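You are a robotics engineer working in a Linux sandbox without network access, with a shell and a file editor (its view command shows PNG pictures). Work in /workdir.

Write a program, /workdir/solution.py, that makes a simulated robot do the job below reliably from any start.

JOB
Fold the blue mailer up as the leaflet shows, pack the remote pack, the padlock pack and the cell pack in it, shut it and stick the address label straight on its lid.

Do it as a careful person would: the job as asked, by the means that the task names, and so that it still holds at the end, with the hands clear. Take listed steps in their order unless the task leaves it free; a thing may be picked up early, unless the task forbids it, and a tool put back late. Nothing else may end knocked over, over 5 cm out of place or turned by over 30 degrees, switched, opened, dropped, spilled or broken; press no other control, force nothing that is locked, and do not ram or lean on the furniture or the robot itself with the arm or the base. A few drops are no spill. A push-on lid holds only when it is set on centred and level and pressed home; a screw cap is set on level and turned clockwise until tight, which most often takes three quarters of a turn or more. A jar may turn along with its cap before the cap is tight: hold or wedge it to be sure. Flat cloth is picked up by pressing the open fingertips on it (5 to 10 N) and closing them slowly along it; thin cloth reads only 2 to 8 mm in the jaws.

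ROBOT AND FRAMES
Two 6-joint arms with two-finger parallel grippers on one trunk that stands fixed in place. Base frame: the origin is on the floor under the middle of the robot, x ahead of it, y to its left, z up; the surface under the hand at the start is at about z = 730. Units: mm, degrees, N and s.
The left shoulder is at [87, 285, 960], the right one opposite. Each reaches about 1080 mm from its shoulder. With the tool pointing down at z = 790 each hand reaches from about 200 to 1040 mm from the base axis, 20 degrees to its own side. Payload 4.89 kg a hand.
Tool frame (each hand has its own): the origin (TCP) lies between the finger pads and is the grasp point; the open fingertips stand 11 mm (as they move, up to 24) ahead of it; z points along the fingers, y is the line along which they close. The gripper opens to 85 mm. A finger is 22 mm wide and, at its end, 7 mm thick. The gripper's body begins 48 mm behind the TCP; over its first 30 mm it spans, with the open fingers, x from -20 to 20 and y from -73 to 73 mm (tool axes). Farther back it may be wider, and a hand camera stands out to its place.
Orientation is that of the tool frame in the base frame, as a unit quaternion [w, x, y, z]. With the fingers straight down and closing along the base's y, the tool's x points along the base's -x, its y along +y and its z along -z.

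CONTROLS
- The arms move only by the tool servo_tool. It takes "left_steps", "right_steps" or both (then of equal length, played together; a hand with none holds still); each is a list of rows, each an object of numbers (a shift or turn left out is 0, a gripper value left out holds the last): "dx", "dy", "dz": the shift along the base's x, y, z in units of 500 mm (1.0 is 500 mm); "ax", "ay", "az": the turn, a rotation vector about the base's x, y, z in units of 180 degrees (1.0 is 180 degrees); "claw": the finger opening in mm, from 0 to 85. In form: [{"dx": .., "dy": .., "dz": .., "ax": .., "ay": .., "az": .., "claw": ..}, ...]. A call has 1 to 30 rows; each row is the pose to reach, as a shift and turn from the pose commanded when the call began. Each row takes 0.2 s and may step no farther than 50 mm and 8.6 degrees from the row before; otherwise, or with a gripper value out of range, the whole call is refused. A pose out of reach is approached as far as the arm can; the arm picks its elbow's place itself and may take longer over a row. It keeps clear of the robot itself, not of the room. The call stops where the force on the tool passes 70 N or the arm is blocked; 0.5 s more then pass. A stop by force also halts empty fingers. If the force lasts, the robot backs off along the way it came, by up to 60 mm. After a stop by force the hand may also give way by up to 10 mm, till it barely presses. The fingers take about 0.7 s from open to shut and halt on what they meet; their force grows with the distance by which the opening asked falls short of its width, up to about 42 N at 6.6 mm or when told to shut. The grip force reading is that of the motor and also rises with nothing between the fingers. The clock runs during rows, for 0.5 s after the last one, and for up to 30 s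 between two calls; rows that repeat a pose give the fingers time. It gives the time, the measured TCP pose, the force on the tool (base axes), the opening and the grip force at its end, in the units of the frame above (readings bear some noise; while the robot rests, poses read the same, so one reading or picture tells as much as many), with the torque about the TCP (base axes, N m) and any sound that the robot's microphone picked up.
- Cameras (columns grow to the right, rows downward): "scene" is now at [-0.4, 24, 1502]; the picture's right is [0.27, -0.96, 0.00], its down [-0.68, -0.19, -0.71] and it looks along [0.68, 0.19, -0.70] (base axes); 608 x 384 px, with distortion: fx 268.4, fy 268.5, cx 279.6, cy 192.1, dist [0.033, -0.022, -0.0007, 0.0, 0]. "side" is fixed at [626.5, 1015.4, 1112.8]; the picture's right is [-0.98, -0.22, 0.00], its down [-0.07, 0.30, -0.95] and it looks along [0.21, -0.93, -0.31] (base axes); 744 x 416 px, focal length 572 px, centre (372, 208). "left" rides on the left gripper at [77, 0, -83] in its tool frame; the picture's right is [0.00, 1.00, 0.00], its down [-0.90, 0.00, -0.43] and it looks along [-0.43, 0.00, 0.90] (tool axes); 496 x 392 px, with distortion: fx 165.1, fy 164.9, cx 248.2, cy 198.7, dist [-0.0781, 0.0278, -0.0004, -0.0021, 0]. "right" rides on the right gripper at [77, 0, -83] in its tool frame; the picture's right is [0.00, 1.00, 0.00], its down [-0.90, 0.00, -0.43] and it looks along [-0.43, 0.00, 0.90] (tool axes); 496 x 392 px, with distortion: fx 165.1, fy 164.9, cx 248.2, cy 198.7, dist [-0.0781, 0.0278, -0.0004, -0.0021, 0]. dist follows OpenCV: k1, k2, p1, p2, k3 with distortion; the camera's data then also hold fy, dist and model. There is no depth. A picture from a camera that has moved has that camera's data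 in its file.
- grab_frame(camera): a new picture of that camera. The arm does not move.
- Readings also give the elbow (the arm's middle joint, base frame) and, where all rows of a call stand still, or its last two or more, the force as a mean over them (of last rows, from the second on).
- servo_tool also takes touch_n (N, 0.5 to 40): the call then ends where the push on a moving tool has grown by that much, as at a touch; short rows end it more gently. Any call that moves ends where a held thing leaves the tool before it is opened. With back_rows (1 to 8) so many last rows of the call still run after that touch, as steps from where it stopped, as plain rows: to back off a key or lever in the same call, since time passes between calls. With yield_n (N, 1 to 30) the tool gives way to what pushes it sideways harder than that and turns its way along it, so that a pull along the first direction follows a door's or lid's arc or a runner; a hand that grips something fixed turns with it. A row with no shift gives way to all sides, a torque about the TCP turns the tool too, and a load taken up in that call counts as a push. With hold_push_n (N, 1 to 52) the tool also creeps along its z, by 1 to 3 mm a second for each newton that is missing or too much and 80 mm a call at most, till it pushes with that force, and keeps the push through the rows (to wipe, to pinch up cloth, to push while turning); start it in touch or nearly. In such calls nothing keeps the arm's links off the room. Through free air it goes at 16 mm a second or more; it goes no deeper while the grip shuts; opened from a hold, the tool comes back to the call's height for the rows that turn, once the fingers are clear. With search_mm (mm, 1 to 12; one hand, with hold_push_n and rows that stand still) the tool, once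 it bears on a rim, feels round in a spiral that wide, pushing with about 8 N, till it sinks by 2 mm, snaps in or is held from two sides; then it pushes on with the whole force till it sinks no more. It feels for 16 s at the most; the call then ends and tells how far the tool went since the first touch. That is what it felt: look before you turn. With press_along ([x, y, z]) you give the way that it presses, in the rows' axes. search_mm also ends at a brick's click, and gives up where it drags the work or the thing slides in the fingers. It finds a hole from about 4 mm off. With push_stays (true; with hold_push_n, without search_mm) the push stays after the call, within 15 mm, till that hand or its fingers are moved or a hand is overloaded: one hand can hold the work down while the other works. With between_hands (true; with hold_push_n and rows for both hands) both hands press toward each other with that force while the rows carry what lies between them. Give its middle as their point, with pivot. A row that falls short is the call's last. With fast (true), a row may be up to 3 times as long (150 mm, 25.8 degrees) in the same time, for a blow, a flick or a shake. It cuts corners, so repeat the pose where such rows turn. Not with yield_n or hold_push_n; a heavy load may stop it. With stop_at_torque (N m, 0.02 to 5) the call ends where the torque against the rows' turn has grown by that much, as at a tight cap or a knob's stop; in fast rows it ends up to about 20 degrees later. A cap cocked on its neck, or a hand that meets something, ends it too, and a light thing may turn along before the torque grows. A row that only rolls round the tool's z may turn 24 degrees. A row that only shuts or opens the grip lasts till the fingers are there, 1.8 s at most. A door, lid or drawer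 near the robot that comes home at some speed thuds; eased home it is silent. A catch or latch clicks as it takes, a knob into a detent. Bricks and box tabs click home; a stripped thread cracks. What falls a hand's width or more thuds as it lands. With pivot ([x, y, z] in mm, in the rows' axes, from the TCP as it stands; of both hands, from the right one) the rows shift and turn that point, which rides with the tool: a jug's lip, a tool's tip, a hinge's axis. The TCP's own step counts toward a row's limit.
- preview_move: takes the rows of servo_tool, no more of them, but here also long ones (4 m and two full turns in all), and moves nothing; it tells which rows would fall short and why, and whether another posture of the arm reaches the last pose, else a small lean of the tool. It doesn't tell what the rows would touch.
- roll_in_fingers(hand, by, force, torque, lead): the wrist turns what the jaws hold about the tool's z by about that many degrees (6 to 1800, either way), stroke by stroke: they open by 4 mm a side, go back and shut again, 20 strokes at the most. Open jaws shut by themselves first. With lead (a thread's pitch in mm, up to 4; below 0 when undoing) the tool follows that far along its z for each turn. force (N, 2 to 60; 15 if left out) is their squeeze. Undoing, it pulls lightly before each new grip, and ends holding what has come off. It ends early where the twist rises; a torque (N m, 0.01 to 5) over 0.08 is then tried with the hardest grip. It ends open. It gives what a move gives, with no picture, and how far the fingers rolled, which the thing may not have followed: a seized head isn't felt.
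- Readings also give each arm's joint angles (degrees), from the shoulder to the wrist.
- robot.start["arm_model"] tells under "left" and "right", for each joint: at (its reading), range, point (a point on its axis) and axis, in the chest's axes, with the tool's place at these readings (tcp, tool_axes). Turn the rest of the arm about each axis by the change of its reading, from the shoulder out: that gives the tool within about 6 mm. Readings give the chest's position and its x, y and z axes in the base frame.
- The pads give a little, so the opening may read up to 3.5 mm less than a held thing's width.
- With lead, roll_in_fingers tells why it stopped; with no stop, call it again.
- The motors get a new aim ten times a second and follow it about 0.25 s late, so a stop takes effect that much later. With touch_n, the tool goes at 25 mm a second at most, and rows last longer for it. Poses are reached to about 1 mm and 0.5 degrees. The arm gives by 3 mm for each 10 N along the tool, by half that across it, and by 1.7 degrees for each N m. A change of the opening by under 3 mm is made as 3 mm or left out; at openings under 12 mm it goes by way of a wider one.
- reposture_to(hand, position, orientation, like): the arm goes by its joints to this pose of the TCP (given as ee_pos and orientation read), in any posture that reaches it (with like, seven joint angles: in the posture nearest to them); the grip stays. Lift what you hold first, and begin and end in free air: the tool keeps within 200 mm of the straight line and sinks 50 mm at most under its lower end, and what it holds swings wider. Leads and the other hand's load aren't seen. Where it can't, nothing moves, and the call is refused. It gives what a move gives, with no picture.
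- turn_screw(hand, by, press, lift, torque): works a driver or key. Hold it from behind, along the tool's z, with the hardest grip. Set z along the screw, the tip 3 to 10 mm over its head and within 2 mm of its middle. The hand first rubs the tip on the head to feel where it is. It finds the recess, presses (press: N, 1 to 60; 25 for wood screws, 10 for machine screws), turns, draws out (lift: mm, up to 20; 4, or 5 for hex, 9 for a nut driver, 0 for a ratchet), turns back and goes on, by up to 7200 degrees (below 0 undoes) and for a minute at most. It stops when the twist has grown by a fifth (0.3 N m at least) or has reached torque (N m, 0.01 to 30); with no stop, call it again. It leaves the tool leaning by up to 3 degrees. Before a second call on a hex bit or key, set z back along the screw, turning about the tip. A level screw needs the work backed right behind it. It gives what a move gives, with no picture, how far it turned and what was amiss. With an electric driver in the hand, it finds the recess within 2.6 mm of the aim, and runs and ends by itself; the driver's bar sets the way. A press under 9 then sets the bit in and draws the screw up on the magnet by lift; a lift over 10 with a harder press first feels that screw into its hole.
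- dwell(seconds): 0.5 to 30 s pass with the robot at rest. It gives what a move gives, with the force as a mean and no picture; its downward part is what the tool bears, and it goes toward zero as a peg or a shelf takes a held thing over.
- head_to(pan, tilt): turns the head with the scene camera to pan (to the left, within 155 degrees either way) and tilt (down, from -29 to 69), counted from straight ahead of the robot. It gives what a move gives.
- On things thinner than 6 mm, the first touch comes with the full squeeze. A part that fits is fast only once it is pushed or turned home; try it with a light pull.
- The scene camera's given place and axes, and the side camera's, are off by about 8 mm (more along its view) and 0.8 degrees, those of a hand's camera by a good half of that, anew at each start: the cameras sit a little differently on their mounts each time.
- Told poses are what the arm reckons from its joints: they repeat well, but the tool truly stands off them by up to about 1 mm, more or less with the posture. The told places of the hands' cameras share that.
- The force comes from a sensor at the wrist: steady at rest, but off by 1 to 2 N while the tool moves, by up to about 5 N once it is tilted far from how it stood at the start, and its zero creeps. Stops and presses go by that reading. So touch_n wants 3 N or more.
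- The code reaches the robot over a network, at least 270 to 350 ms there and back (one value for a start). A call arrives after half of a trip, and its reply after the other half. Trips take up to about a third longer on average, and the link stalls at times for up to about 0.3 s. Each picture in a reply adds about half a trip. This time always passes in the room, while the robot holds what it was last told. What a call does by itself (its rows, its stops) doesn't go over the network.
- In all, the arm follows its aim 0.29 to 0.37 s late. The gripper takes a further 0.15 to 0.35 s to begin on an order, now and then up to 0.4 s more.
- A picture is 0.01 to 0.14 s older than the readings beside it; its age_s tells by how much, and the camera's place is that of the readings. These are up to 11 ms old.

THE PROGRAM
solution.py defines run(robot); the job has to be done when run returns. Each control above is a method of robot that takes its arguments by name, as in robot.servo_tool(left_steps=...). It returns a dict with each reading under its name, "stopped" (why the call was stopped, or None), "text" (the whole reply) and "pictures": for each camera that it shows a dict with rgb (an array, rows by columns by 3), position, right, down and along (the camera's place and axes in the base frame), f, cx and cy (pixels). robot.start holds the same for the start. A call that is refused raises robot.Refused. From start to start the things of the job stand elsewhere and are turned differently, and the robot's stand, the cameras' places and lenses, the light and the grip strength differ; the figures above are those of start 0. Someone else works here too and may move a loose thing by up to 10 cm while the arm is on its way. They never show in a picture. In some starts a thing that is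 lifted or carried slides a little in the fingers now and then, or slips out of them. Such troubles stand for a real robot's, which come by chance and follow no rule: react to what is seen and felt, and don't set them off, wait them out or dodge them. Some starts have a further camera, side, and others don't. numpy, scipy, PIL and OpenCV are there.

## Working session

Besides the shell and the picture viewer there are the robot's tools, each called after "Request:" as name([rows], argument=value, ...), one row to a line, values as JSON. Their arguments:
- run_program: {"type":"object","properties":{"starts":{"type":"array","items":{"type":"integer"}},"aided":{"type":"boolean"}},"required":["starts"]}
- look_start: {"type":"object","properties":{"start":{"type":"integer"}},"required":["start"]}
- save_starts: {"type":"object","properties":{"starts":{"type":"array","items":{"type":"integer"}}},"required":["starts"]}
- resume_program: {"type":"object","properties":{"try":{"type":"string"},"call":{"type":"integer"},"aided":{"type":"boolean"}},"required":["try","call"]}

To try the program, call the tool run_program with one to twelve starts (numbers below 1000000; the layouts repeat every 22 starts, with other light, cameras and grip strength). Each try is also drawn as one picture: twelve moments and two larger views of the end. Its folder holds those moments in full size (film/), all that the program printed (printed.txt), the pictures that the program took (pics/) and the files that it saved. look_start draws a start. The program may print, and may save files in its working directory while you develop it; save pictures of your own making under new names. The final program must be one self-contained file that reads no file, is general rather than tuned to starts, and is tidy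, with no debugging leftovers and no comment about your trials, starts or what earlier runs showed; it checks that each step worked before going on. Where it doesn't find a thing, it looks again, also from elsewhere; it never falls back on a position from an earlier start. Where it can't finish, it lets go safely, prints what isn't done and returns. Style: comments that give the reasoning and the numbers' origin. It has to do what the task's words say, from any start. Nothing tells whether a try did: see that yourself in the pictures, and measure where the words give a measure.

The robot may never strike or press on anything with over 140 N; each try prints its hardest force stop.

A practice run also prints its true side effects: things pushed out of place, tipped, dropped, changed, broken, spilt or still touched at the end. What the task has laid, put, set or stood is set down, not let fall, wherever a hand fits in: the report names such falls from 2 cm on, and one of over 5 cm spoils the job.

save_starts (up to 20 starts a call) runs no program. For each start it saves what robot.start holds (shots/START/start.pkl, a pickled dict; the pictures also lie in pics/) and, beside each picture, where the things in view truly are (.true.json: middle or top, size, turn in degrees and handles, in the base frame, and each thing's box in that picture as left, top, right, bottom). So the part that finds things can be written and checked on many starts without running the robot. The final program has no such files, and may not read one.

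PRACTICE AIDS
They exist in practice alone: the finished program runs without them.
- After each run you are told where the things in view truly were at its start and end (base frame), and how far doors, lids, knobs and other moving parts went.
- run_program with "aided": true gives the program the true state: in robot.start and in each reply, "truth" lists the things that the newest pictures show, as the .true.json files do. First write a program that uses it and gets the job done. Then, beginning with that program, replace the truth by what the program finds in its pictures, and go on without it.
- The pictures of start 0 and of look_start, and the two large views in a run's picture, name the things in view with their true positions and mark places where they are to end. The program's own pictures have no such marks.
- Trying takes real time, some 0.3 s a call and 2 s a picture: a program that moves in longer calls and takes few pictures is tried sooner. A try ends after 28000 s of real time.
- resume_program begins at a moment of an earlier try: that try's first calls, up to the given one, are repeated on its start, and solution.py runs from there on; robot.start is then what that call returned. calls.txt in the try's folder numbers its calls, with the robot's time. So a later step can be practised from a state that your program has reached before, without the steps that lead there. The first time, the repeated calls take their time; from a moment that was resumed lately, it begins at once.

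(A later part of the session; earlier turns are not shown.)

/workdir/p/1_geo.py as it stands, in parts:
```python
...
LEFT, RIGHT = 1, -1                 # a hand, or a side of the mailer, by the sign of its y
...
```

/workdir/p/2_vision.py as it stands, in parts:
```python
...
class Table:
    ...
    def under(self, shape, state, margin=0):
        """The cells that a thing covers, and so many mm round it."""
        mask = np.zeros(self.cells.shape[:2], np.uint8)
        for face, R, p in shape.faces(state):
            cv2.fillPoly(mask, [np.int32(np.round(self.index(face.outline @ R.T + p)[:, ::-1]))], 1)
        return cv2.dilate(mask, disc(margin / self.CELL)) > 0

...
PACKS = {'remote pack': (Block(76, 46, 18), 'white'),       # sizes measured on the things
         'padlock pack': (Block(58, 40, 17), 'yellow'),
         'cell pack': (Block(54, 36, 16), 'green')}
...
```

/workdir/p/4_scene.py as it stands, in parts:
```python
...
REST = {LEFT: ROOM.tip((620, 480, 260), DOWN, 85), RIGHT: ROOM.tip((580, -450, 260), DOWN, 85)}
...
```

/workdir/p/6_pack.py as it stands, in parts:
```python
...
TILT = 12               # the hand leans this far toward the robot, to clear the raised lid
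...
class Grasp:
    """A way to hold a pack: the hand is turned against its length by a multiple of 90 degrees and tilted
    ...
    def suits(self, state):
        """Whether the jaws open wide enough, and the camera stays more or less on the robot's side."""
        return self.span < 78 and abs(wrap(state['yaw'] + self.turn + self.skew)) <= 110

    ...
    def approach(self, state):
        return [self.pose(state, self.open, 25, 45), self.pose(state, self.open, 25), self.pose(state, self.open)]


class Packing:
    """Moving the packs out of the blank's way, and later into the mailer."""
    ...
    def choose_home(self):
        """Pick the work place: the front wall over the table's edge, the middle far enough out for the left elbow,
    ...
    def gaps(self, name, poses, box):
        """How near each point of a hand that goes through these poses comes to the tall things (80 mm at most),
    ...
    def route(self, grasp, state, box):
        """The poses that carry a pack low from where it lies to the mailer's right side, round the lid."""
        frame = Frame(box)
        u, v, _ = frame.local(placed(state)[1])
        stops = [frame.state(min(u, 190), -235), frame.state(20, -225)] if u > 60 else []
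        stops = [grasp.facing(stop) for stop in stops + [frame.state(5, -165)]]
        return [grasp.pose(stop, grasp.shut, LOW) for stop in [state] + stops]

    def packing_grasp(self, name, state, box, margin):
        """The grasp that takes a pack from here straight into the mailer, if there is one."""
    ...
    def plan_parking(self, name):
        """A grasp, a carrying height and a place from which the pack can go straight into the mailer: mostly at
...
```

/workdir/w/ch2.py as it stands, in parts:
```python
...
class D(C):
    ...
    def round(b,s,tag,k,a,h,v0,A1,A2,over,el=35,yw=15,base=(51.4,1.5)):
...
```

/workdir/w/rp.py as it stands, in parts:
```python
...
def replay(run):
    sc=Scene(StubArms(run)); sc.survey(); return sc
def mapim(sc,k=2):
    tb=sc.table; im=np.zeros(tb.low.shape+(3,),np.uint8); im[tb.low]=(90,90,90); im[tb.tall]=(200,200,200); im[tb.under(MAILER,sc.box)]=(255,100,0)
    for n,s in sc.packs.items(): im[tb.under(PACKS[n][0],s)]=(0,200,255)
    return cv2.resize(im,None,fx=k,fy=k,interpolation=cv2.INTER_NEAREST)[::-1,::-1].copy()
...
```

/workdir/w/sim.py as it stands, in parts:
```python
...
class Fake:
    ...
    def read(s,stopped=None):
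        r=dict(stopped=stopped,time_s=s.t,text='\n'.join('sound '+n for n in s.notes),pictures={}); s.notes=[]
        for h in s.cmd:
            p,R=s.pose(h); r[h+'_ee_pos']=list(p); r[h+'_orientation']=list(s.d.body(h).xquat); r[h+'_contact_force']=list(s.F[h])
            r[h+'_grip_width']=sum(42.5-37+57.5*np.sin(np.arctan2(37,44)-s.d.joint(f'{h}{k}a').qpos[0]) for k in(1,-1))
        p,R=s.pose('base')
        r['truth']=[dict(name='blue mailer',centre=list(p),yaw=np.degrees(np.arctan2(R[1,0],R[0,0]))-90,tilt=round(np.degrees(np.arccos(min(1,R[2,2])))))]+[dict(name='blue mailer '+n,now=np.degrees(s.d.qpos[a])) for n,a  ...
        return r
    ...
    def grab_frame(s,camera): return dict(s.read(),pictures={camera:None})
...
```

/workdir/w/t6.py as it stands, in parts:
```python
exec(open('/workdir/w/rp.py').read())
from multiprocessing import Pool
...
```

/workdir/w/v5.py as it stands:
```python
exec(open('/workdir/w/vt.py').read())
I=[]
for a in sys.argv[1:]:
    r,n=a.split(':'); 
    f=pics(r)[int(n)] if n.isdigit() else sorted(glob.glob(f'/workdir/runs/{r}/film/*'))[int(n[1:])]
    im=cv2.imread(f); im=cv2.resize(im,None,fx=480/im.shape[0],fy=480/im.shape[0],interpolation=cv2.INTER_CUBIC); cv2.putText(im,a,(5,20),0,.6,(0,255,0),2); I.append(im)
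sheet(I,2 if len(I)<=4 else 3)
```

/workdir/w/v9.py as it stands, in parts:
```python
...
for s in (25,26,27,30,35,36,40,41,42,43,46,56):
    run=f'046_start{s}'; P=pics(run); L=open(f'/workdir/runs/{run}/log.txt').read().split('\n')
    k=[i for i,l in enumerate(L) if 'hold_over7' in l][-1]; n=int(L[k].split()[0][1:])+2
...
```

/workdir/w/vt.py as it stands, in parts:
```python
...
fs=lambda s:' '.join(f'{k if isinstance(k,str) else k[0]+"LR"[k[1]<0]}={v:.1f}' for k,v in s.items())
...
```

```bash
cd /workdir; python w/v5.py 060_start129:35 060_start129:58 060_start129:90 060_start129:114 060_start129:131 060_start129:143 060_start129:159 060_start129:170 060_start129:182; grep -v preview runs/060_start129/calls.txt | sed -n 20,110p | tr '\n' ';'
```

```text
20 34.1 s grab_frame;33 42.0 s servo_tool;34 45.0 s servo_tool;35 45.3 s grab_frame;36 47.1 s servo_tool;37 51.1 s servo_tool;38 52.8 s servo_tool;39 54.2 s servo_tool;40 56.9 s servo_tool;41 59.0 s servo_tool;42 61.1 s servo_tool;43 62.8 s servo_tool;44 66.1 s servo_tool;56 71.5 s servo_tool;57 74.9 s servo_tool;58 75.2 s grab_frame;59 76.9 s servo_tool;60 80.9 s servo_tool;61 82.6 s servo_tool;62 84.0 s servo_tool;63 86.5 s servo_tool;64 88.5 s servo_tool;65 90.7 s servo_tool;66 92.2 s servo_tool;67 95.2 s servo_tool;88 103.5 s servo_tool;89 108.0 s servo_tool;90 108.3 s grab_frame;91 110.1 s servo_tool;92 113.9 s servo_tool;93 115.7 s servo_tool;94 117.0 s servo_tool;95 119.4 s servo_tool;96 121.6 s servo_tool;97 123.5 s servo_tool;98 125.1 s servo_tool;99 129.2 s servo_tool;112 135.0 s servo_tool;113 139.0 s servo_tool;114 139.3 s grab_frame;115 141.1 s servo_tool;116 145.2 s servo_tool;117 146.7 s servo_tool;118 148.2 s servo_tool;119 150.2 s servo_tool;120 152.1 s servo_tool;121 154.1 s servo_tool;122 159.7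 s servo_tool;129 163.5 s servo_tool;130 167.4 s servo_tool;131 167.8 s grab_frame;141 172.9 s servo_tool;142 178.9 s servo_tool;143 179.2 s grab_frame;144 181.0 s servo_tool;145 184.7 s servo_tool;146 186.5 s servo_tool;147 187.8 s servo_tool;148 192.0 s servo_tool;149 193.9 s servo_tool;150 196.3 s servo_tool;151 197.9 s servo_tool;152 200.7 s servo_tool;156 203.2 s servo_tool;157 204.8 s servo_tool;158 206.9 s servo_tool;159 207.2 s grab_frame;160 210.7 s servo_tool;162 214.8 s servo_tool;163 216.2 s servo_tool;164 218.1 s servo_tool;165 222.5 s servo_tool;166 223.8 s servo_tool;167 225.3 s servo_tool;168 229.3 s servo_tool;169 232.6 s servo_tool;170 232.9 s grab_frame;171 238.5 s servo_tool;172 240.2 s servo_tool;173 243.4 s servo_tool;174 245.5 s servo_tool;175 249.7 s servo_tool;176 251.2 s servo_tool;177 255.8 s servo_tool;178 258.8 s servo_tool;179 260.9 s servo_tool;180 263.7 s servo_tool;181 267.2 s servo_tool;182 267.6 s grab_frame;183 270.9 s servo_tool;184 275.1 s servo_tool;
```

View /workdir/w/m.jpg

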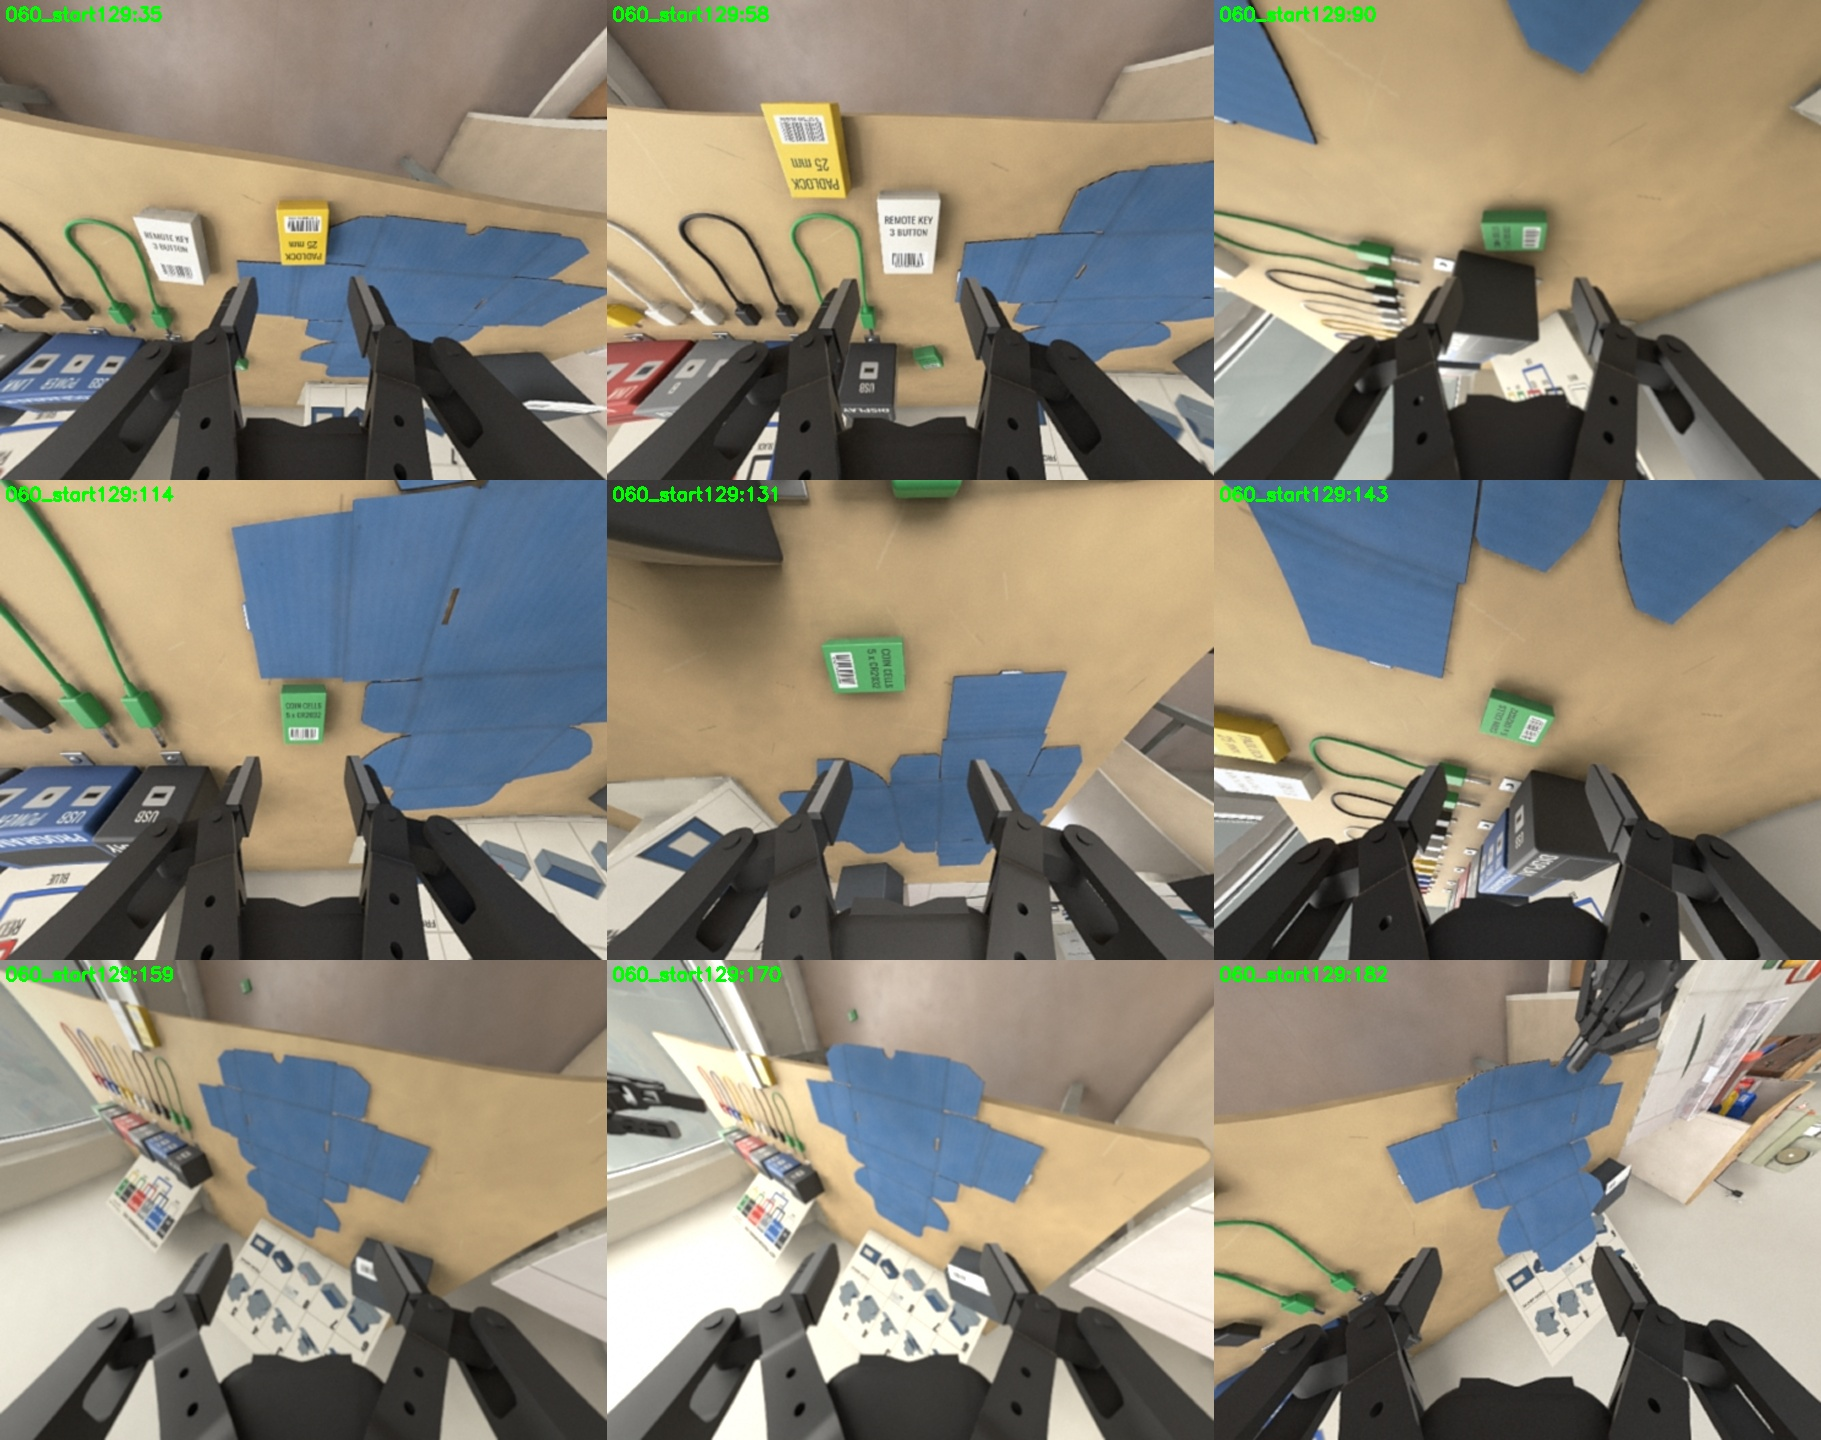

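```bash
cd /workdir; cat > solution.py <<'E'
import numpy as np
def run(robot):
    r=robot.start
    print({k:r[k] for k in r if k.startswith('right') or k in('stopped','time_s')})
    for cam in('right','scene'):
        r=robot.grab_frame(camera=cam)
        for t in r['truth']:
            if 'pack' in t['name']: print(cam,{k:t[k] for k in t if k in('name','centre','yaw','tilt')})
E
cat runs/060_start129/pics/169_right.json | head -30
```

```text
{"position": [822.6, 50.9, 882.7], "right": [0.9353, 0.3537, -0.0034], "down": [0.2822, -0.7404, 0.61], "along": [0.2133, -0.5715, -0.7923], "f": 165.1, "cx": 248.2, "cy": 198.7, "fy": 164.9, "dist": [-0.0781, 0.0278, -0.0004, -0.0021, 0], "model": "radial", "age_s": 0.078}
```

Request:
resume_program(try="060_start129", call=149, aided=true)

```text
start 129: the program ran to its end; ended at 195 s after 2 calls; force stops 0; side effects: order cells is still touched; picture: runs/061_start129/film.png
truly, at the start (base frame, mm): blue mailer middle [736.0, 186.0, 731.0], turned -87.0 degrees; remote pack middle [688.0, -94.0, 739.0], turned 90.0 degrees; blue mailer inside top [740.0, 186.0, 733.0], turned -87.0 degrees; padlock pack middle [653.0, 20.0, 738.0], turned -80.0 degrees; cell pack middle [940.0, -58.0, 738.0], turned 112.0 degrees; address label middle [858.0, 438.0, 806.0], turned -74.0 degrees; blue mailer left front ear middle [649.0, 294.0, 731.0], turned to -0.0 degrees (shut 90.0, open 0.0); blue mailer left inner wall middle [727.0, 379.0, 731.0], turned to -0.0 degrees (shut 90.0, open 0.0); blue mailer left wall top middle [728.0, 345.0, 731.0], turned to -0.0 degrees (shut 90.0, open 0.0); blue mailer left outer wall middle [730.0, 310.0, 731.0], turned to -0.0 degrees (shut 90.0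, open 0.0); green lead middle [727.0, -170.0, 734.0]; blue mailer front wall middle [653.0, 182.0, 731.0], turned to 0.0 degrees (shut 90.0, open 0.0); black lead middle [726.0, -275.0, 734.0]; blue mailer left back ear middle [812.0, 302.0, 731.0], turned to 0.0 degrees (shut 90.0, open 0.0); green plug middle [828.0, -196.0, 737.0], turned -90.0 degrees; green plug middle [828.0, -144.0, 737.0], turned -90.0 degrees
truly, at the end (base frame, mm): blue mailer middle [736.0, 186.0, 731.0], turned -87.0 degrees; remote pack middle [627.0, -225.0, 739.0], turned 90.0 degrees; blue mailer inside top [740.0, 186.0, 733.0], turned -87.0 degrees; padlock pack middle [621.0, -159.0, 738.0], turned -91.0 degrees; cell pack middle [621.0, -315.0, 738.0], turned 160.0 degrees; address label middle [858.0, 438.0, 806.0], turned -74.0 degrees; black lead middle [726.0, -275.0, 734.0]; white lead middle [726.0, -380.0, 734.0]; green lead middle [727.0, -170.0, 734.0]; black plug middle [818.0, -301.0, 737.0], turned -90.0 degrees; white plug middle [817.0, -354.0, 737.0], turned -90.0 degrees; black plug middle [818.0, -249.0, 737.0], turned -90.0 degrees; white plug middle [817.0, -406.0, 737.0], turned -90.0 degrees; green plug middle [828.0, -196.0, 737.0], turned -90.0 degrees; green plug middle [828.0, -144.0, 737.0], turned -90.0 degrees; blue mailer left inner wall middle [727.0, 380.0, 732.0], turned to 0.0 degrees (shut 90.0, open 0.0)
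truly, parts that move: blue mailer left front ear turns from 90 (shut) to 0 (open) degrees: -0 at the start, -0 to -0 on the way, 0 at the end; blue mailer left inner wall turns from 90 (shut) to 0 (open) degrees: -0 at the start, -0 to -0 on the way, 0 at the end; blue mailer left wall top turns from 90 (shut) to 0 (open) degrees: -0 at the start, -0 to -0 on the way, 0 at the end; blue mailer left outer wall turns from 90 (shut) to 0 (open) degrees: -0 at the start, -0 to -0 on the way, 0 at the end; blue mailer front wall turns from 90 (shut) to 0 (open) degrees: 0 at the start, 0 to 0 on the way, 0 at the end; blue mailer left back ear turns from 90 (shut) to 0 (open) degrees: 0 at the start, 0 to 0 on the way, 0 at the end; blue mailer back wall turns from 90 (shut) to 0 (open) degrees: -0 at the start, -0 to -0 on the way, -0 at the end; blue mailer right back ear turns from 90 (shut) to 0 (open) degrees: 0 at the start, 0 to 0 on the way, 0 at the end
{'stopped': "stopped in row 4 (right hand): the force on the tool changed by as much as was asked; the commanded pose now lies on the row's line, as far along as the tool got", 'time_s': 193.9, 'right_ee_pos': [617.4, -314.7, 757.1], 'right_orientation': [0.102, 0.003, 0.995, 0.0], 'right_contact_force': [-0.3, -0.5, 0.6], 'right_ft_torque': [0.07, -0.07, 0.03], 'right_grip_width': 62.8, 'right_grip_force': 30.3, 'right_joint angles': [-3.2, 31.6, 0.0, 120.9, 164.2, 89.4, -2.9], 'right_elbow': [283.1, -425.9, 1321.9], "right joints allow a turn about the tool's z of": [170.0, -170.0]}
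right {'name': 'remote pack', 'centre': [627.0, -225.0, 739.0], 'yaw': 90.0, 'tilt': 0}
right {'name': 'padlock pack', 'centre': [621.0, -159.0, 738.0], 'yaw': -91.0, 'tilt': 0}
right {'name': 'cell pack', 'centre': [621.0, -315.0, 738.0], 'yaw': 160.0, 'tilt': 0}
scene {'name': 'remote pack', 'centre': [627.0, -225.0, 739.0], 'yaw': 90.0, 'tilt': 0}
scene {'name': 'padlock pack', 'centre': [621.0, -159.0, 738.0], 'yaw': -91.0, 'tilt': 0}
scene {'name': 'cell pack', 'centre': [621.0, -315.0, 738.0], 'yaw': 160.0, 'tilt': 0}
```

```bash
cd /workdir
cat > w/t13.py <<'E'
exec(open('/workdir/w/rp.py').read())
run=sys.argv[1]
sc=replay(run); sc.arms.reaches=lambda *a:True
print(fs(sc.box),sc.table.edge,sc.table.yaw,{n:fs(s) for n,s in sc.packs.items()})
pk=Packing(sc,None); pk.choose_home(); print('home',fs(sc.home))
im=mapim(sc,2); t=cv2.resize(np.uint8(pk.taken),None,fx=2,fy=2,interpolation=cv2.INTER_NEAREST)[::-1,::-1]>0
im[t]=im[t]//2+np.uint8((0,60,0)); cv2.imwrite('/workdir/w/m.jpg',im)
def rep():
  for n,s in sc.packs.items():
    g=[Grasp(n,RIGHT,t,TILT) for t in(0,180)]
    print(n,fs(s),'taken',(sc.table.under(PACKS[n][0],s)&pk.taken).sum(),[(x.turn,round(float(pk.gaps(n,x.approach(s)+pk.route(x,s,sc.home),sc.home).min()),1)) for x in g if x.suits(s)])
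rep()
for k in range(4):
    aw=[n for n,s in sc.packs.items() if (sc.table.under(PACKS[n][0],s)&pk.taken).sum()>12 or not pk.packing_grasp(n,s,sc.home,6)]
    if not aw: break
    n=min(aw,key=lambda n:sc.packs[n]['x']); g,l,p=pk.plan_parking(n); print('park',n,g.__dict__,l,fs(p)); sc.packs[n]=p; rep()
E
python w/t13.py 060_start128; grep -v preview runs/060_start128/calls.txt | sed -n 20,70p | tr '\n' ';'; grep -c preview runs/060_start128/calls.txt
```

```text
x=719.6 y=236.4 yaw=15.1 599.5548146221527 -0.5 {'remote pack': 'x=877.8 y=20.5 z=0.0 yaw=-31.6', 'padlock pack': 'x=777.0 y=-24.1 z=0.0 yaw=12.9', 'cell pack': 'x=966.6 y=61.9 z=0.0 yaw=-88.7'}
home x=689.8 y=214.2 yaw=-0.5
remote pack x=877.8 y=20.5 z=0.0 yaw=-31.6 taken 535 [(0, 0.5)]
padlock pack x=777.0 y=-24.1 z=0.0 yaw=12.9 taken 598 [(0, 15.2)]
cell pack x=966.6 y=61.9 z=0.0 yaw=-88.7 taken 0 [(0, 15.3), (180, 0.0)]
park padlock pack {'name': 'padlock pack', 'hand': -1, 'turn': 0, 'tilt': 12, 'skew': 0, 'width': 40, 'span': np.float64(40.0), 'open': np.float64(54.0), 'shut': 37.5} 26 x=617.0 y=-53.8 yaw=-0.5
remote pack x=877.8 y=20.5 z=0.0 yaw=-31.6 taken 535 [(0, 0.5)]
padlock pack x=617.0 y=-53.8 yaw=-0.5 taken 14 [(0, 15.2)]
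cell pack x=966.6 y=61.9 z=0.0 yaw=-88.7 taken 0 [(0, 15.3), (180, 0.0)]
park padlock pack {'name': 'padlock pack', 'hand': -1, 'turn': 0, 'tilt': 12, 'skew': 0, 'width': 40, 'span': np.float64(40.0), 'open': np.float64(54.0), 'shut': 37.5} 26 x=617.0 y=-53.8 yaw=-0.5
remote pack x=877.8 y=20.5 z=0.0 yaw=-31.6 taken 535 [(0, 0.5)]
padlock pack x=617.0 y=-53.8 yaw=-0.5 taken 14 [(0, 15.2)]
cell pack x=966.6 y=61.9 z=0.0 yaw=-88.7 taken 0 [(0, 15.3), (180, 0.0)]
park padlock pack {'name': 'padlock pack', 'hand': -1, 'turn': 0, 'tilt': 12, 'skew': 0, 'width': 40, 'span': np.float64(40.0), 'open': np.float64(54.0), 'shut': 37.5} 26 x=617.0 y=-53.8 yaw=-0.5
remote pack x=877.8 y=20.5 z=0.0 yaw=-31.6 taken 535 [(0, 0.5)]
padlock pack x=617.0 y=-53.8 yaw=-0.5 taken 14 [(0, 15.2)]
cell pack x=966.6 y=61.9 z=0.0 yaw=-88.7 taken 0 [(0, 15.3), (180, 0.0)]
park padlock pack {'name': 'padlock pack', 'hand': -1, 'turn': 0, 'tilt': 12, 'skew': 0, 'width': 40, 'span': np.float64(40.0), 'open': np.float64(54.0), 'shut': 37.5} 26 x=617.0 y=-53.8 yaw=-0.5
remote pack x=877.8 y=20.5 z=0.0 yaw=-31.6 taken 535 [(0, 0.5)]
padlock pack x=617.0 y=-53.8 yaw=-0.5 taken 14 [(0, 15.2)]
cell pack x=966.6 y=61.9 z=0.0 yaw=-88.7 taken 0 [(0, 15.3), (180, 0.0)]
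20 37.1 s grab_frame;34 45.6 s servo_tool;35 48.2 s servo_tool;36 48.6 s grab_frame;37 50.4 s servo_tool;38 54.4 s servo_tool;39 56.9 s servo_tool;40 58.3 s servo_tool;41 60.9 s servo_tool;42 63.0 s servo_tool;43 65.2 s servo_tool;44 66.8 s servo_tool;45 70.6 s servo_tool;57 76.2 s servo_tool;58 79.9 s servo_tool;59 80.2 s grab_frame;60 82.1 s servo_tool;61 86.3 s servo_tool;62 88.2 s servo_tool;63 89.6 s servo_tool;64 91.0 s servo_tool;65 92.9 s servo_tool;66 95.1 s servo_tool;67 96.7 s servo_tool;68 100.6 s servo_tool;80 106.2 s servo_tool;81 109.8 s servo_tool;82 110.1 s grab_frame;83 112.0 s servo_tool;84 116.0 s servo_tool;85 117.9 s servo_tool;86 119.3 s servo_tool;87 120.7 s servo_tool;88 122.8 s servo_tool;89 125.0 s servo_tool;90 126.6 s servo_tool;91 130.5 s servo_tool;103 136.2 s servo_tool;104 139.8 s servo_tool;105 140.2 s grab_frame;106 141.9 s servo_tool;107 146.1 s servo_tool;108 147.9 s servo_tool;109 149.3 s servo_tool;110 150.7 s servo_tool;111 152.9 s servo_tool;112 155.0 s servo_tool;113 156.5 s servo_tool;114 160.4 s servo_tool;126 166.0 s servo_tool;127 169.6 s servo_tool;882
```

View /workdir/w/m.jpg

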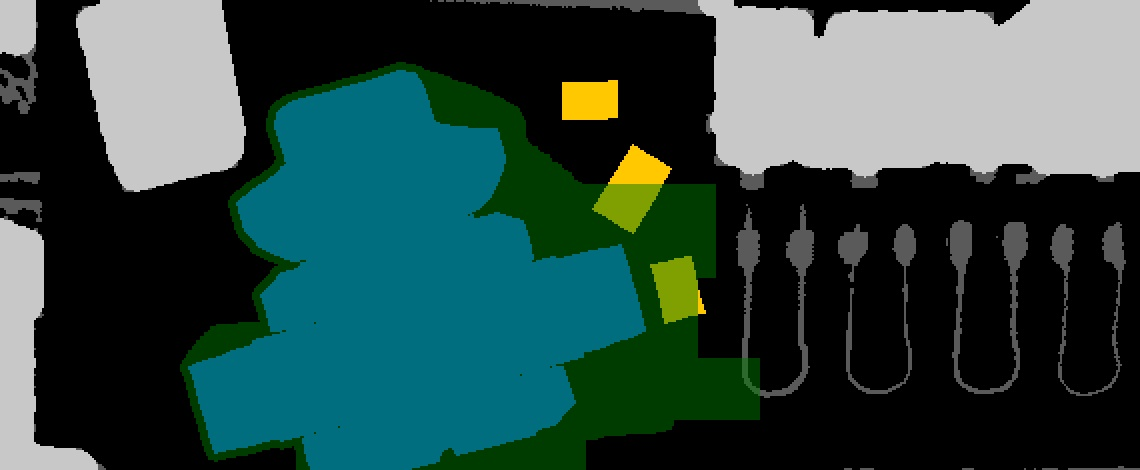

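```bash
cd /workdir
for f in runs/0{36,38,46}*/log.txt; do grep -H -E "^#[0-9]+ (picked1[01]|picked9|picked8|carry1)" $f | sed -E 's#runs/##; s#/log.txt##' ; done | awk '{print}' > /tmp/pk.txt; head -20 /tmp/pk.txt; grep carry1 /tmp/pk.txt | grep -oE "\)w[0-9]+" | sort | uniq -c
```

```text
036_start1:#39 picked10 R(85,-325,7)w46
036_start1:#40 carry1 R(85,-325,32)w46 rem(84,-324,35,15,0)
036_start1:#41 carry1 R(23,-430,19)w46 rem(23,-429,21,14,0)
036_start1:#66 picked10 R(227,-221,10)w58
036_start1:#67 carry1 R(227,-221,35)w58 pad(228,-220,34,73,0)
036_start1:#68 carry1 R(30,-499,21)w58 pad(31,-499,16,13,5)
036_start1:#102 picked10 R(305,-172,12)w36
036_start1:#103 carry1 R(306,-172,38)w36 cell(305,-172,35,26,0)
036_start1:#104 carry1 R(42,-561,24)w36 cell(42,-561,20,14,0)
036_start1:#262 picked10 R(-43,-356,7)w46
036_start1:#263 carry1 R(-43,-356,33)w46 rem(-42,-355,35,1,0)
036_start1:#264 carry1 R(4,-165,33)w46 rem(5,-165,35,0,0)
036_start1:#267 carry1 R(5,28,85)w46 Rw=58 M(-3,157,2,7,0) rem(5,29,87,0,0)
036_start1:#269 carry1 R(5,-186,19)w46 rem(5,-185,21,0,0)
036_start1:#309 picked10 R(4,-184,7)w46
036_start1:#310 carry1 R(3,-184,33)w46 rem(4,-183,35,0,0)
036_start1:#311 carry1 R(4,-164,33)w46 rem(5,-164,35,1,0)
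036_start1:#316 carry1 R(4,-69,84)w46 |right hand out of reach, approached as far as the arm can: row 10 (row 10: joint 3 at its end (1 is at the shoulder); short by 25.0 mm and 0.0 degrees Rw=57 M(8,62,1,4,0) rem(4,-69,87,0,0)
036_start1:#317 carry1 R(-18,-295,18)w46 rem(-17,-294,21,-1,0)
036_start10:#38 picked10 R(63,-260,7)w46
      1 )w33
      1 )w34
    165 )w36
      6 )w37
      2 )w38
      9 )w39
    152 )w40
      4 )w43
      3 )w45
    178 )w46
     34 )w54
     23 )w58
      3 )w59
      4 )w75
      8 )w76
```

```bash
cd /workdir; grep -E "w(33|34|37|38|39|43|45|54|58|59|75|76)( |$)" /tmp/pk.txt | grep carry1 | cut -c1-120 | awk 'NR%1==0' | head -70
```

```text
036_start1:#67 carry1 R(227,-221,35)w58 pad(228,-220,34,73,0)
036_start1:#68 carry1 R(30,-499,21)w58 pad(31,-499,16,13,5)
036_start10:#63 carry1 R(257,-147,33)w58 pad(255,-147,37,-87,0)
036_start10:#64 carry1 R(6,-296,19)w58 pad(6,-295,23,16,0)
036_start10:#103 carry1 L(368,-168,38)w54 cell(368,-167,33,48,0)
036_start10:#104 carry1 L(117,-209,24)w54 cell(116,-208,20,16,0)
036_start13:#62 carry1 R(61,-253,32)w39 pad(60,-252,35,-16,0)
036_start13:#63 carry1 R(-44,-288,32)w37 STOP:in row 5 : the held thing left the tool pad(21,-268,8,-16,0)
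036_start13:#101 carry1 R(22,-268,32)w39 pad(20,-268,34,-16,0)
036_start13:#102 carry1 R(-206,-342,19)w39 pad(-207,-342,21,-10,0)
036_start13:#132 carry1 L(162,-299,36)w76 rem(163,-300,34,36,0)
036_start13:#133 carry1 L(-61,-263,23)w76 rem(-61,-265,20,-10,0)
036_start13:#157 carry1 R(-138,-341,33)w43 STOP:in row 5 : the held thing left the tool rem(-88,-293,9,-11,0)
036_start13:#382 carry1 R(-68,-354,32)w39 pad(-69,-354,35,7,0)
036_start13:#383 carry1 R(4,-164,32)w39 pad(3,-164,34,0,0)
036_start13:#386 carry1 R(4,-27,84)w39 pad(3,-27,87,0,0)
036_start14:#70 carry1 R(150,-186,35)w54 cell(151,-186,35,82,0)
036_start14:#71 carry1 R(-161,-259,22)w54 cell(-162,-260,21,-10,0)
036_start15:#65 carry1 R(127,-230,32)w54 cell(126,-230,34,-74,0)
036_start15:#66 carry1 R(-154,-436,19)w54 cell(-154,-436,17,-6,0)
036_start15:#290 carry1 R(-48,-354,32)w45 rem(-48,-354,37,0,0)
036_start15:#291 carry1 R(4,-166,32)w45 rem(5,-166,36,0,0)
036_start15:#294 carry1 R(5,28,85)w45 rem(5,28,89,1,0)
036_start16:#101 carry1 L(105,-274,35)w54 cell(105,-274,34,41,0)
036_start16:#102 carry1 L(-101,-285,21)w54 cell(-102,-284,21,-21,0)
036_start2:#87 carry1 R(141,-169,33)w58 pad(139,-169,35,-44,0)
036_start2:#88 carry1 R(-146,-382,19)w58 pad(-146,-381,21,1,0)
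036_start3:#95 carry1 L(225,-201,35)w59 pad(220,-196,25,26,41)
036_start3:#96 carry1 L(86,-216,22)w58 pad(86,-212,14,11,13)
036_start4:#39 carry1 R(-79,-208,31)w43
036_start4:#131 carry1 L(242,-152,33)w54 cell(245,-153,34,45,0)
036_start4:#132 carry1 L(20,-319,19)w54 cell(21,-321,20,-5,0)
036_start5:#89 carry1 R(142,-245,33)w38 cell(141,-245,34,-56,0)
036_start5:#90 carry1 R(-134,-288,19)w38 cell(-134,-288,20,-12,0)
036_start5:#247 carry1 R(-26,-255,31)w43 STOP:in row 5 : the held thing left the tool rem(-49,-324,11,-2,3)
036_start5:#282 carry1 R(-50,-324,33)w76 rem(-50,-324,39,-2,3)
036_start5:#283 carry1 R(-61,-523,19)w76 rem(-61,-523,25,90,3)
036_start6:#91 carry1 R(121,-235,35)w54 cell(122,-235,35,87,0)
036_start6:#92 carry1 R(-240,-412,21)w54 cell(-239,-414,21,-18,0)
036_start8:#247 carry1 R(222,-276,33)w39 pad(221,-276,36,-38,0)
036_start8:#248 carry1 R(4,-164,33)w39 pad(2,-164,36,0,0)
036_start8:#251 carry1 R(4,-28,85)w39 pad(3,-28,88,0,0)
038_start22:#66 carry1 R(-183,-168,32)w76 rem(-183,-168,35,-52,0)
038_start22:#67 carry1 R(-266,-260,19)w76 rem(-266,-260,22,62,0)
038_start23:#67 carry1 R(228,-218,35)w58 pad(229,-219,35,73,0)
038_start23:#68 carry1 R(34,-498,22)w58 pad(34,-499,21,14,0)
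038_start24:#87 carry1 R(141,-169,33)w58 pad(141,-168,35,-44,0)
038_start24:#88 carry1 R(-145,-383,18)w58 pad(-145,-384,20,1,0)
038_start24:#295 carry1 R(-69,-266,33)w33
038_start28:#91 carry1 R(122,-236,35)w54 cell(122,-236,35,87,0)
038_start28:#92 carry1 R(-240,-412,22)w54 cell(-240,-411,21,-18,0)
038_start31:#63 carry1 R(94,-254,34)w58 pad(93,-254,37,83,0)
038_start31:#64 carry1 R(-167,-434,20)w58 pad(-168,-432,23,-8,0)
038_start31:#148 carry1 R(58,-350,36)w34 STOP:in row 6 : the held thing left the tool cell(104,-316,8,52,0)
038_start31:#208 carry1 R(106,-315,32)w54 cell(105,-315,33,52,0)
038_start31:#209 carry1 R(-178,-495,18)w54 cell(-178,-494,19,-8,0)
038_start32:#63 carry1 R(256,-148,33)w58 pad(255,-148,35,-87,0)
038_start32:#64 carry1 R(7,-298,18)w58 pad(6,-298,20,16,0)
038_start32:#105 carry1 L(369,-171,38)w54 cell(366,-169,34,47,0)
038_start32:#106 carry1 L(116,-209,25)w54 cell(116,-206,20,16,0)
038_start33:#94 carry1 R(178,-217,35)w54 cell(178,-216,35,-43,0)
038_start33:#95 carry1 R(-174,-414,21)w54 cell(-175,-416,21,-12,0)
038_start37:#68 carry1 R(127,-231,32)w54 cell(126,-231,33,-74,0)
038_start37:#69 carry1 R(-153,-436,19)w54 cell(-153,-436,20,-6,0)
038_start37:#110 carry1 L(220,-162,35)w37
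038_start37:#172 carry1 R(140,-206,35)w58 pad(140,-205,35,-63,0)
038_start37:#173 carry1 R(-158,-498,21)w58 pad(-157,-497,21,-6,0)
038_start38:#63 carry1 R(-158,-166,33)w75 rem(-158,-166,35,37,0)
038_start38:#64 carry1 R(-267,-371,19)w75 rem(-266,-371,21,68,0)
038_start38:#124 carry1 L(106,-276,35)w54 cell(105,-273,35,41,0)
```

```bash
cd /workdir; cat w/ed.py; cat w/tp.py; grep -n "def \|class " w/sim.py | head -60
```

```text
def sub(f,a,b,n=1):
    s=open(f).read(); assert s.count(a)>=1,(f,a); assert n!=1 or s.count(a)==1,(f,a,s.count(a)); open(f,'w').write(s.replace(a,b))
G,V,M,S,F,P,L,R=('p/'+n+'.py' for n in '1_geo 2_vision 3_motion 4_scene 5_fold 6_pack 7_label 8_run'.split())
# offline test of the parking plans on all layouts, with maps made from the truth and a kinematic fake
import sys,os,time; sys.path.insert(0,'/workdir/w'); os.chdir('/tmp')
from sim import ik
exec(open('/workdir/w/vt.py').read())
class FA:
    n=0
    def reaches(s,h,poses):
        s.n+=1; return all(ik(NAME[h],p,R)[0]>5 for p,R,_ in poses)
I=[]
for n in range(22):
    T=truth(n); m=T['blue mailer']; s=dict(x=m['centre'][0],y=m['centre'][1],yaw=wrap(m['yaw']+90))
    leads=[t['centre'] for k,t in T.items() if 'lead' in k]; ly=max([c[1] for c in leads]+[-170]); edge=650 if leads and leads[0][0]>750 or n in(9,12,15,20) else 600
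    Table.front_edge=staticmethod(lambda v,b:(edge,0)); sc=Scene(FA()); sc.box=s; sc.table=tb=Table([],s); X,Y=tb.cells[...,0],tb.cells[...,1]
    tb.tall=(X>edge+290)&(Y<ly+60); tb.low=tb.tall|(X>edge+72)&(Y<ly+30)&(X<edge+270)
    L=T['address label']; u,v,_=np.moveaxis(Frame(dict(x=L['centre'][0],y=L['centre'][1],yaw=L['yaw']+90)).local(tb.cells),-1,0); tb.tall|=(u>-5)&(u<150)&(abs(v)<68)
    for nm in PACKS: t=T[nm]; sc.packs[nm]=dict(x=t['centre'][0],y=t['centre'][1],yaw=wrap(t['yaw']+90,180))
    pk=Packing(sc,None); pk.travel=lambda *h:0; old=dict(sc.packs); o=f'{n}'; t0=time.time()
    def park(nm):
        global o
        g,lift,place=pk.plan_parking(nm); sc.packs[nm]=place; o+=f" |{nm[:3]} {NAME[g.hand][0]} {g.turn}/{g.tilt}/{g.skew} h{lift} {place['x']-edge:.0f},{place['y']:.0f}"
    pk.park=park
    try: pk.make_room()
    except Trouble as e: o+=' '+str(e)
    print(o,'y0',round(sc.home['y']),sc.arms.n,f'{time.time()-t0:.1f}s',flush=True)
    im=np.full(tb.low.shape+(3,),255,np.uint8); im[tb.low]=(180,180,255); im[pk.taken]=(230,190,150); im[tb.tall]=0
    for k in PACKS: im[tb.under(PACKS[k][0],old[k])]=(150,220,150)
    for k in PACKS: im[tb.under(PACKS[k][0],sc.packs[k])]=(0,130,0)
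    I.append(cv2.resize(cv2.copyMakeBorder(im[::-1,::-1],2,2,2,2,0),None,fx=.6,fy=.6,interpolation=cv2.INTER_AREA))
sheet(I,5)
5:def ik(h,p,R):
16:def segd(a,b,c,d):
19:def armgap(cl,cr):
22:def build(x,y,yaw,edge=610):
24:    def mesh(name,poly,rgb='.25 .42 .65 1',t=1.5):
27:    def body(name,pos,axis,L,poly,kids='',rgb='.25 .42 .65 1'):
31:    def sides(f): return ''.join(f(s,'left' if s>0 else 'right') for s in(1,-1))
37:    def side(s,n):
42:    def grip(h):
43:        def fing(s):
59:def wang(w): return np.arctan2(37,44)-np.arcsin((37-(85-w)/2)/57.5)
60:class Fake:
61:    class Refused(Exception): pass
62:    def __init__(s,x=690,y=200,yaw=0,edge=610,angles={},quiet=False):
71:    def reset(s): s.worst={'gap':(999,),'slack':(999,),'sing':(9,),'q7':0,'q5':0}; s.touch={}
72:    def crease(s):
86:    def pose(s,h): b=s.d.body(h); return b.xpos*1e3,b.xmat.reshape(3,3).copy()
87:    def run(s,T,frm=None):
122:    def read(s,stopped=None):
130:    def report(s):
133:    def servo_tool(s,left_steps=None,right_steps=None,touch_n=None,**kw):
148:    def dwell(s,seconds):
150:    def save(s,b,f):
152:    def load(s,b,f):
154:    def view(s,az,el,ctr=None,W=400,H=330,span=420):
162:    def grab_frame(s,camera): return dict(s.read(),pictures={camera:None})
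163:    def snap(s,tag,views=((150,25),)):
166:    def sheet(s,f='/workdir/w/m.jpg',cols=4):
```

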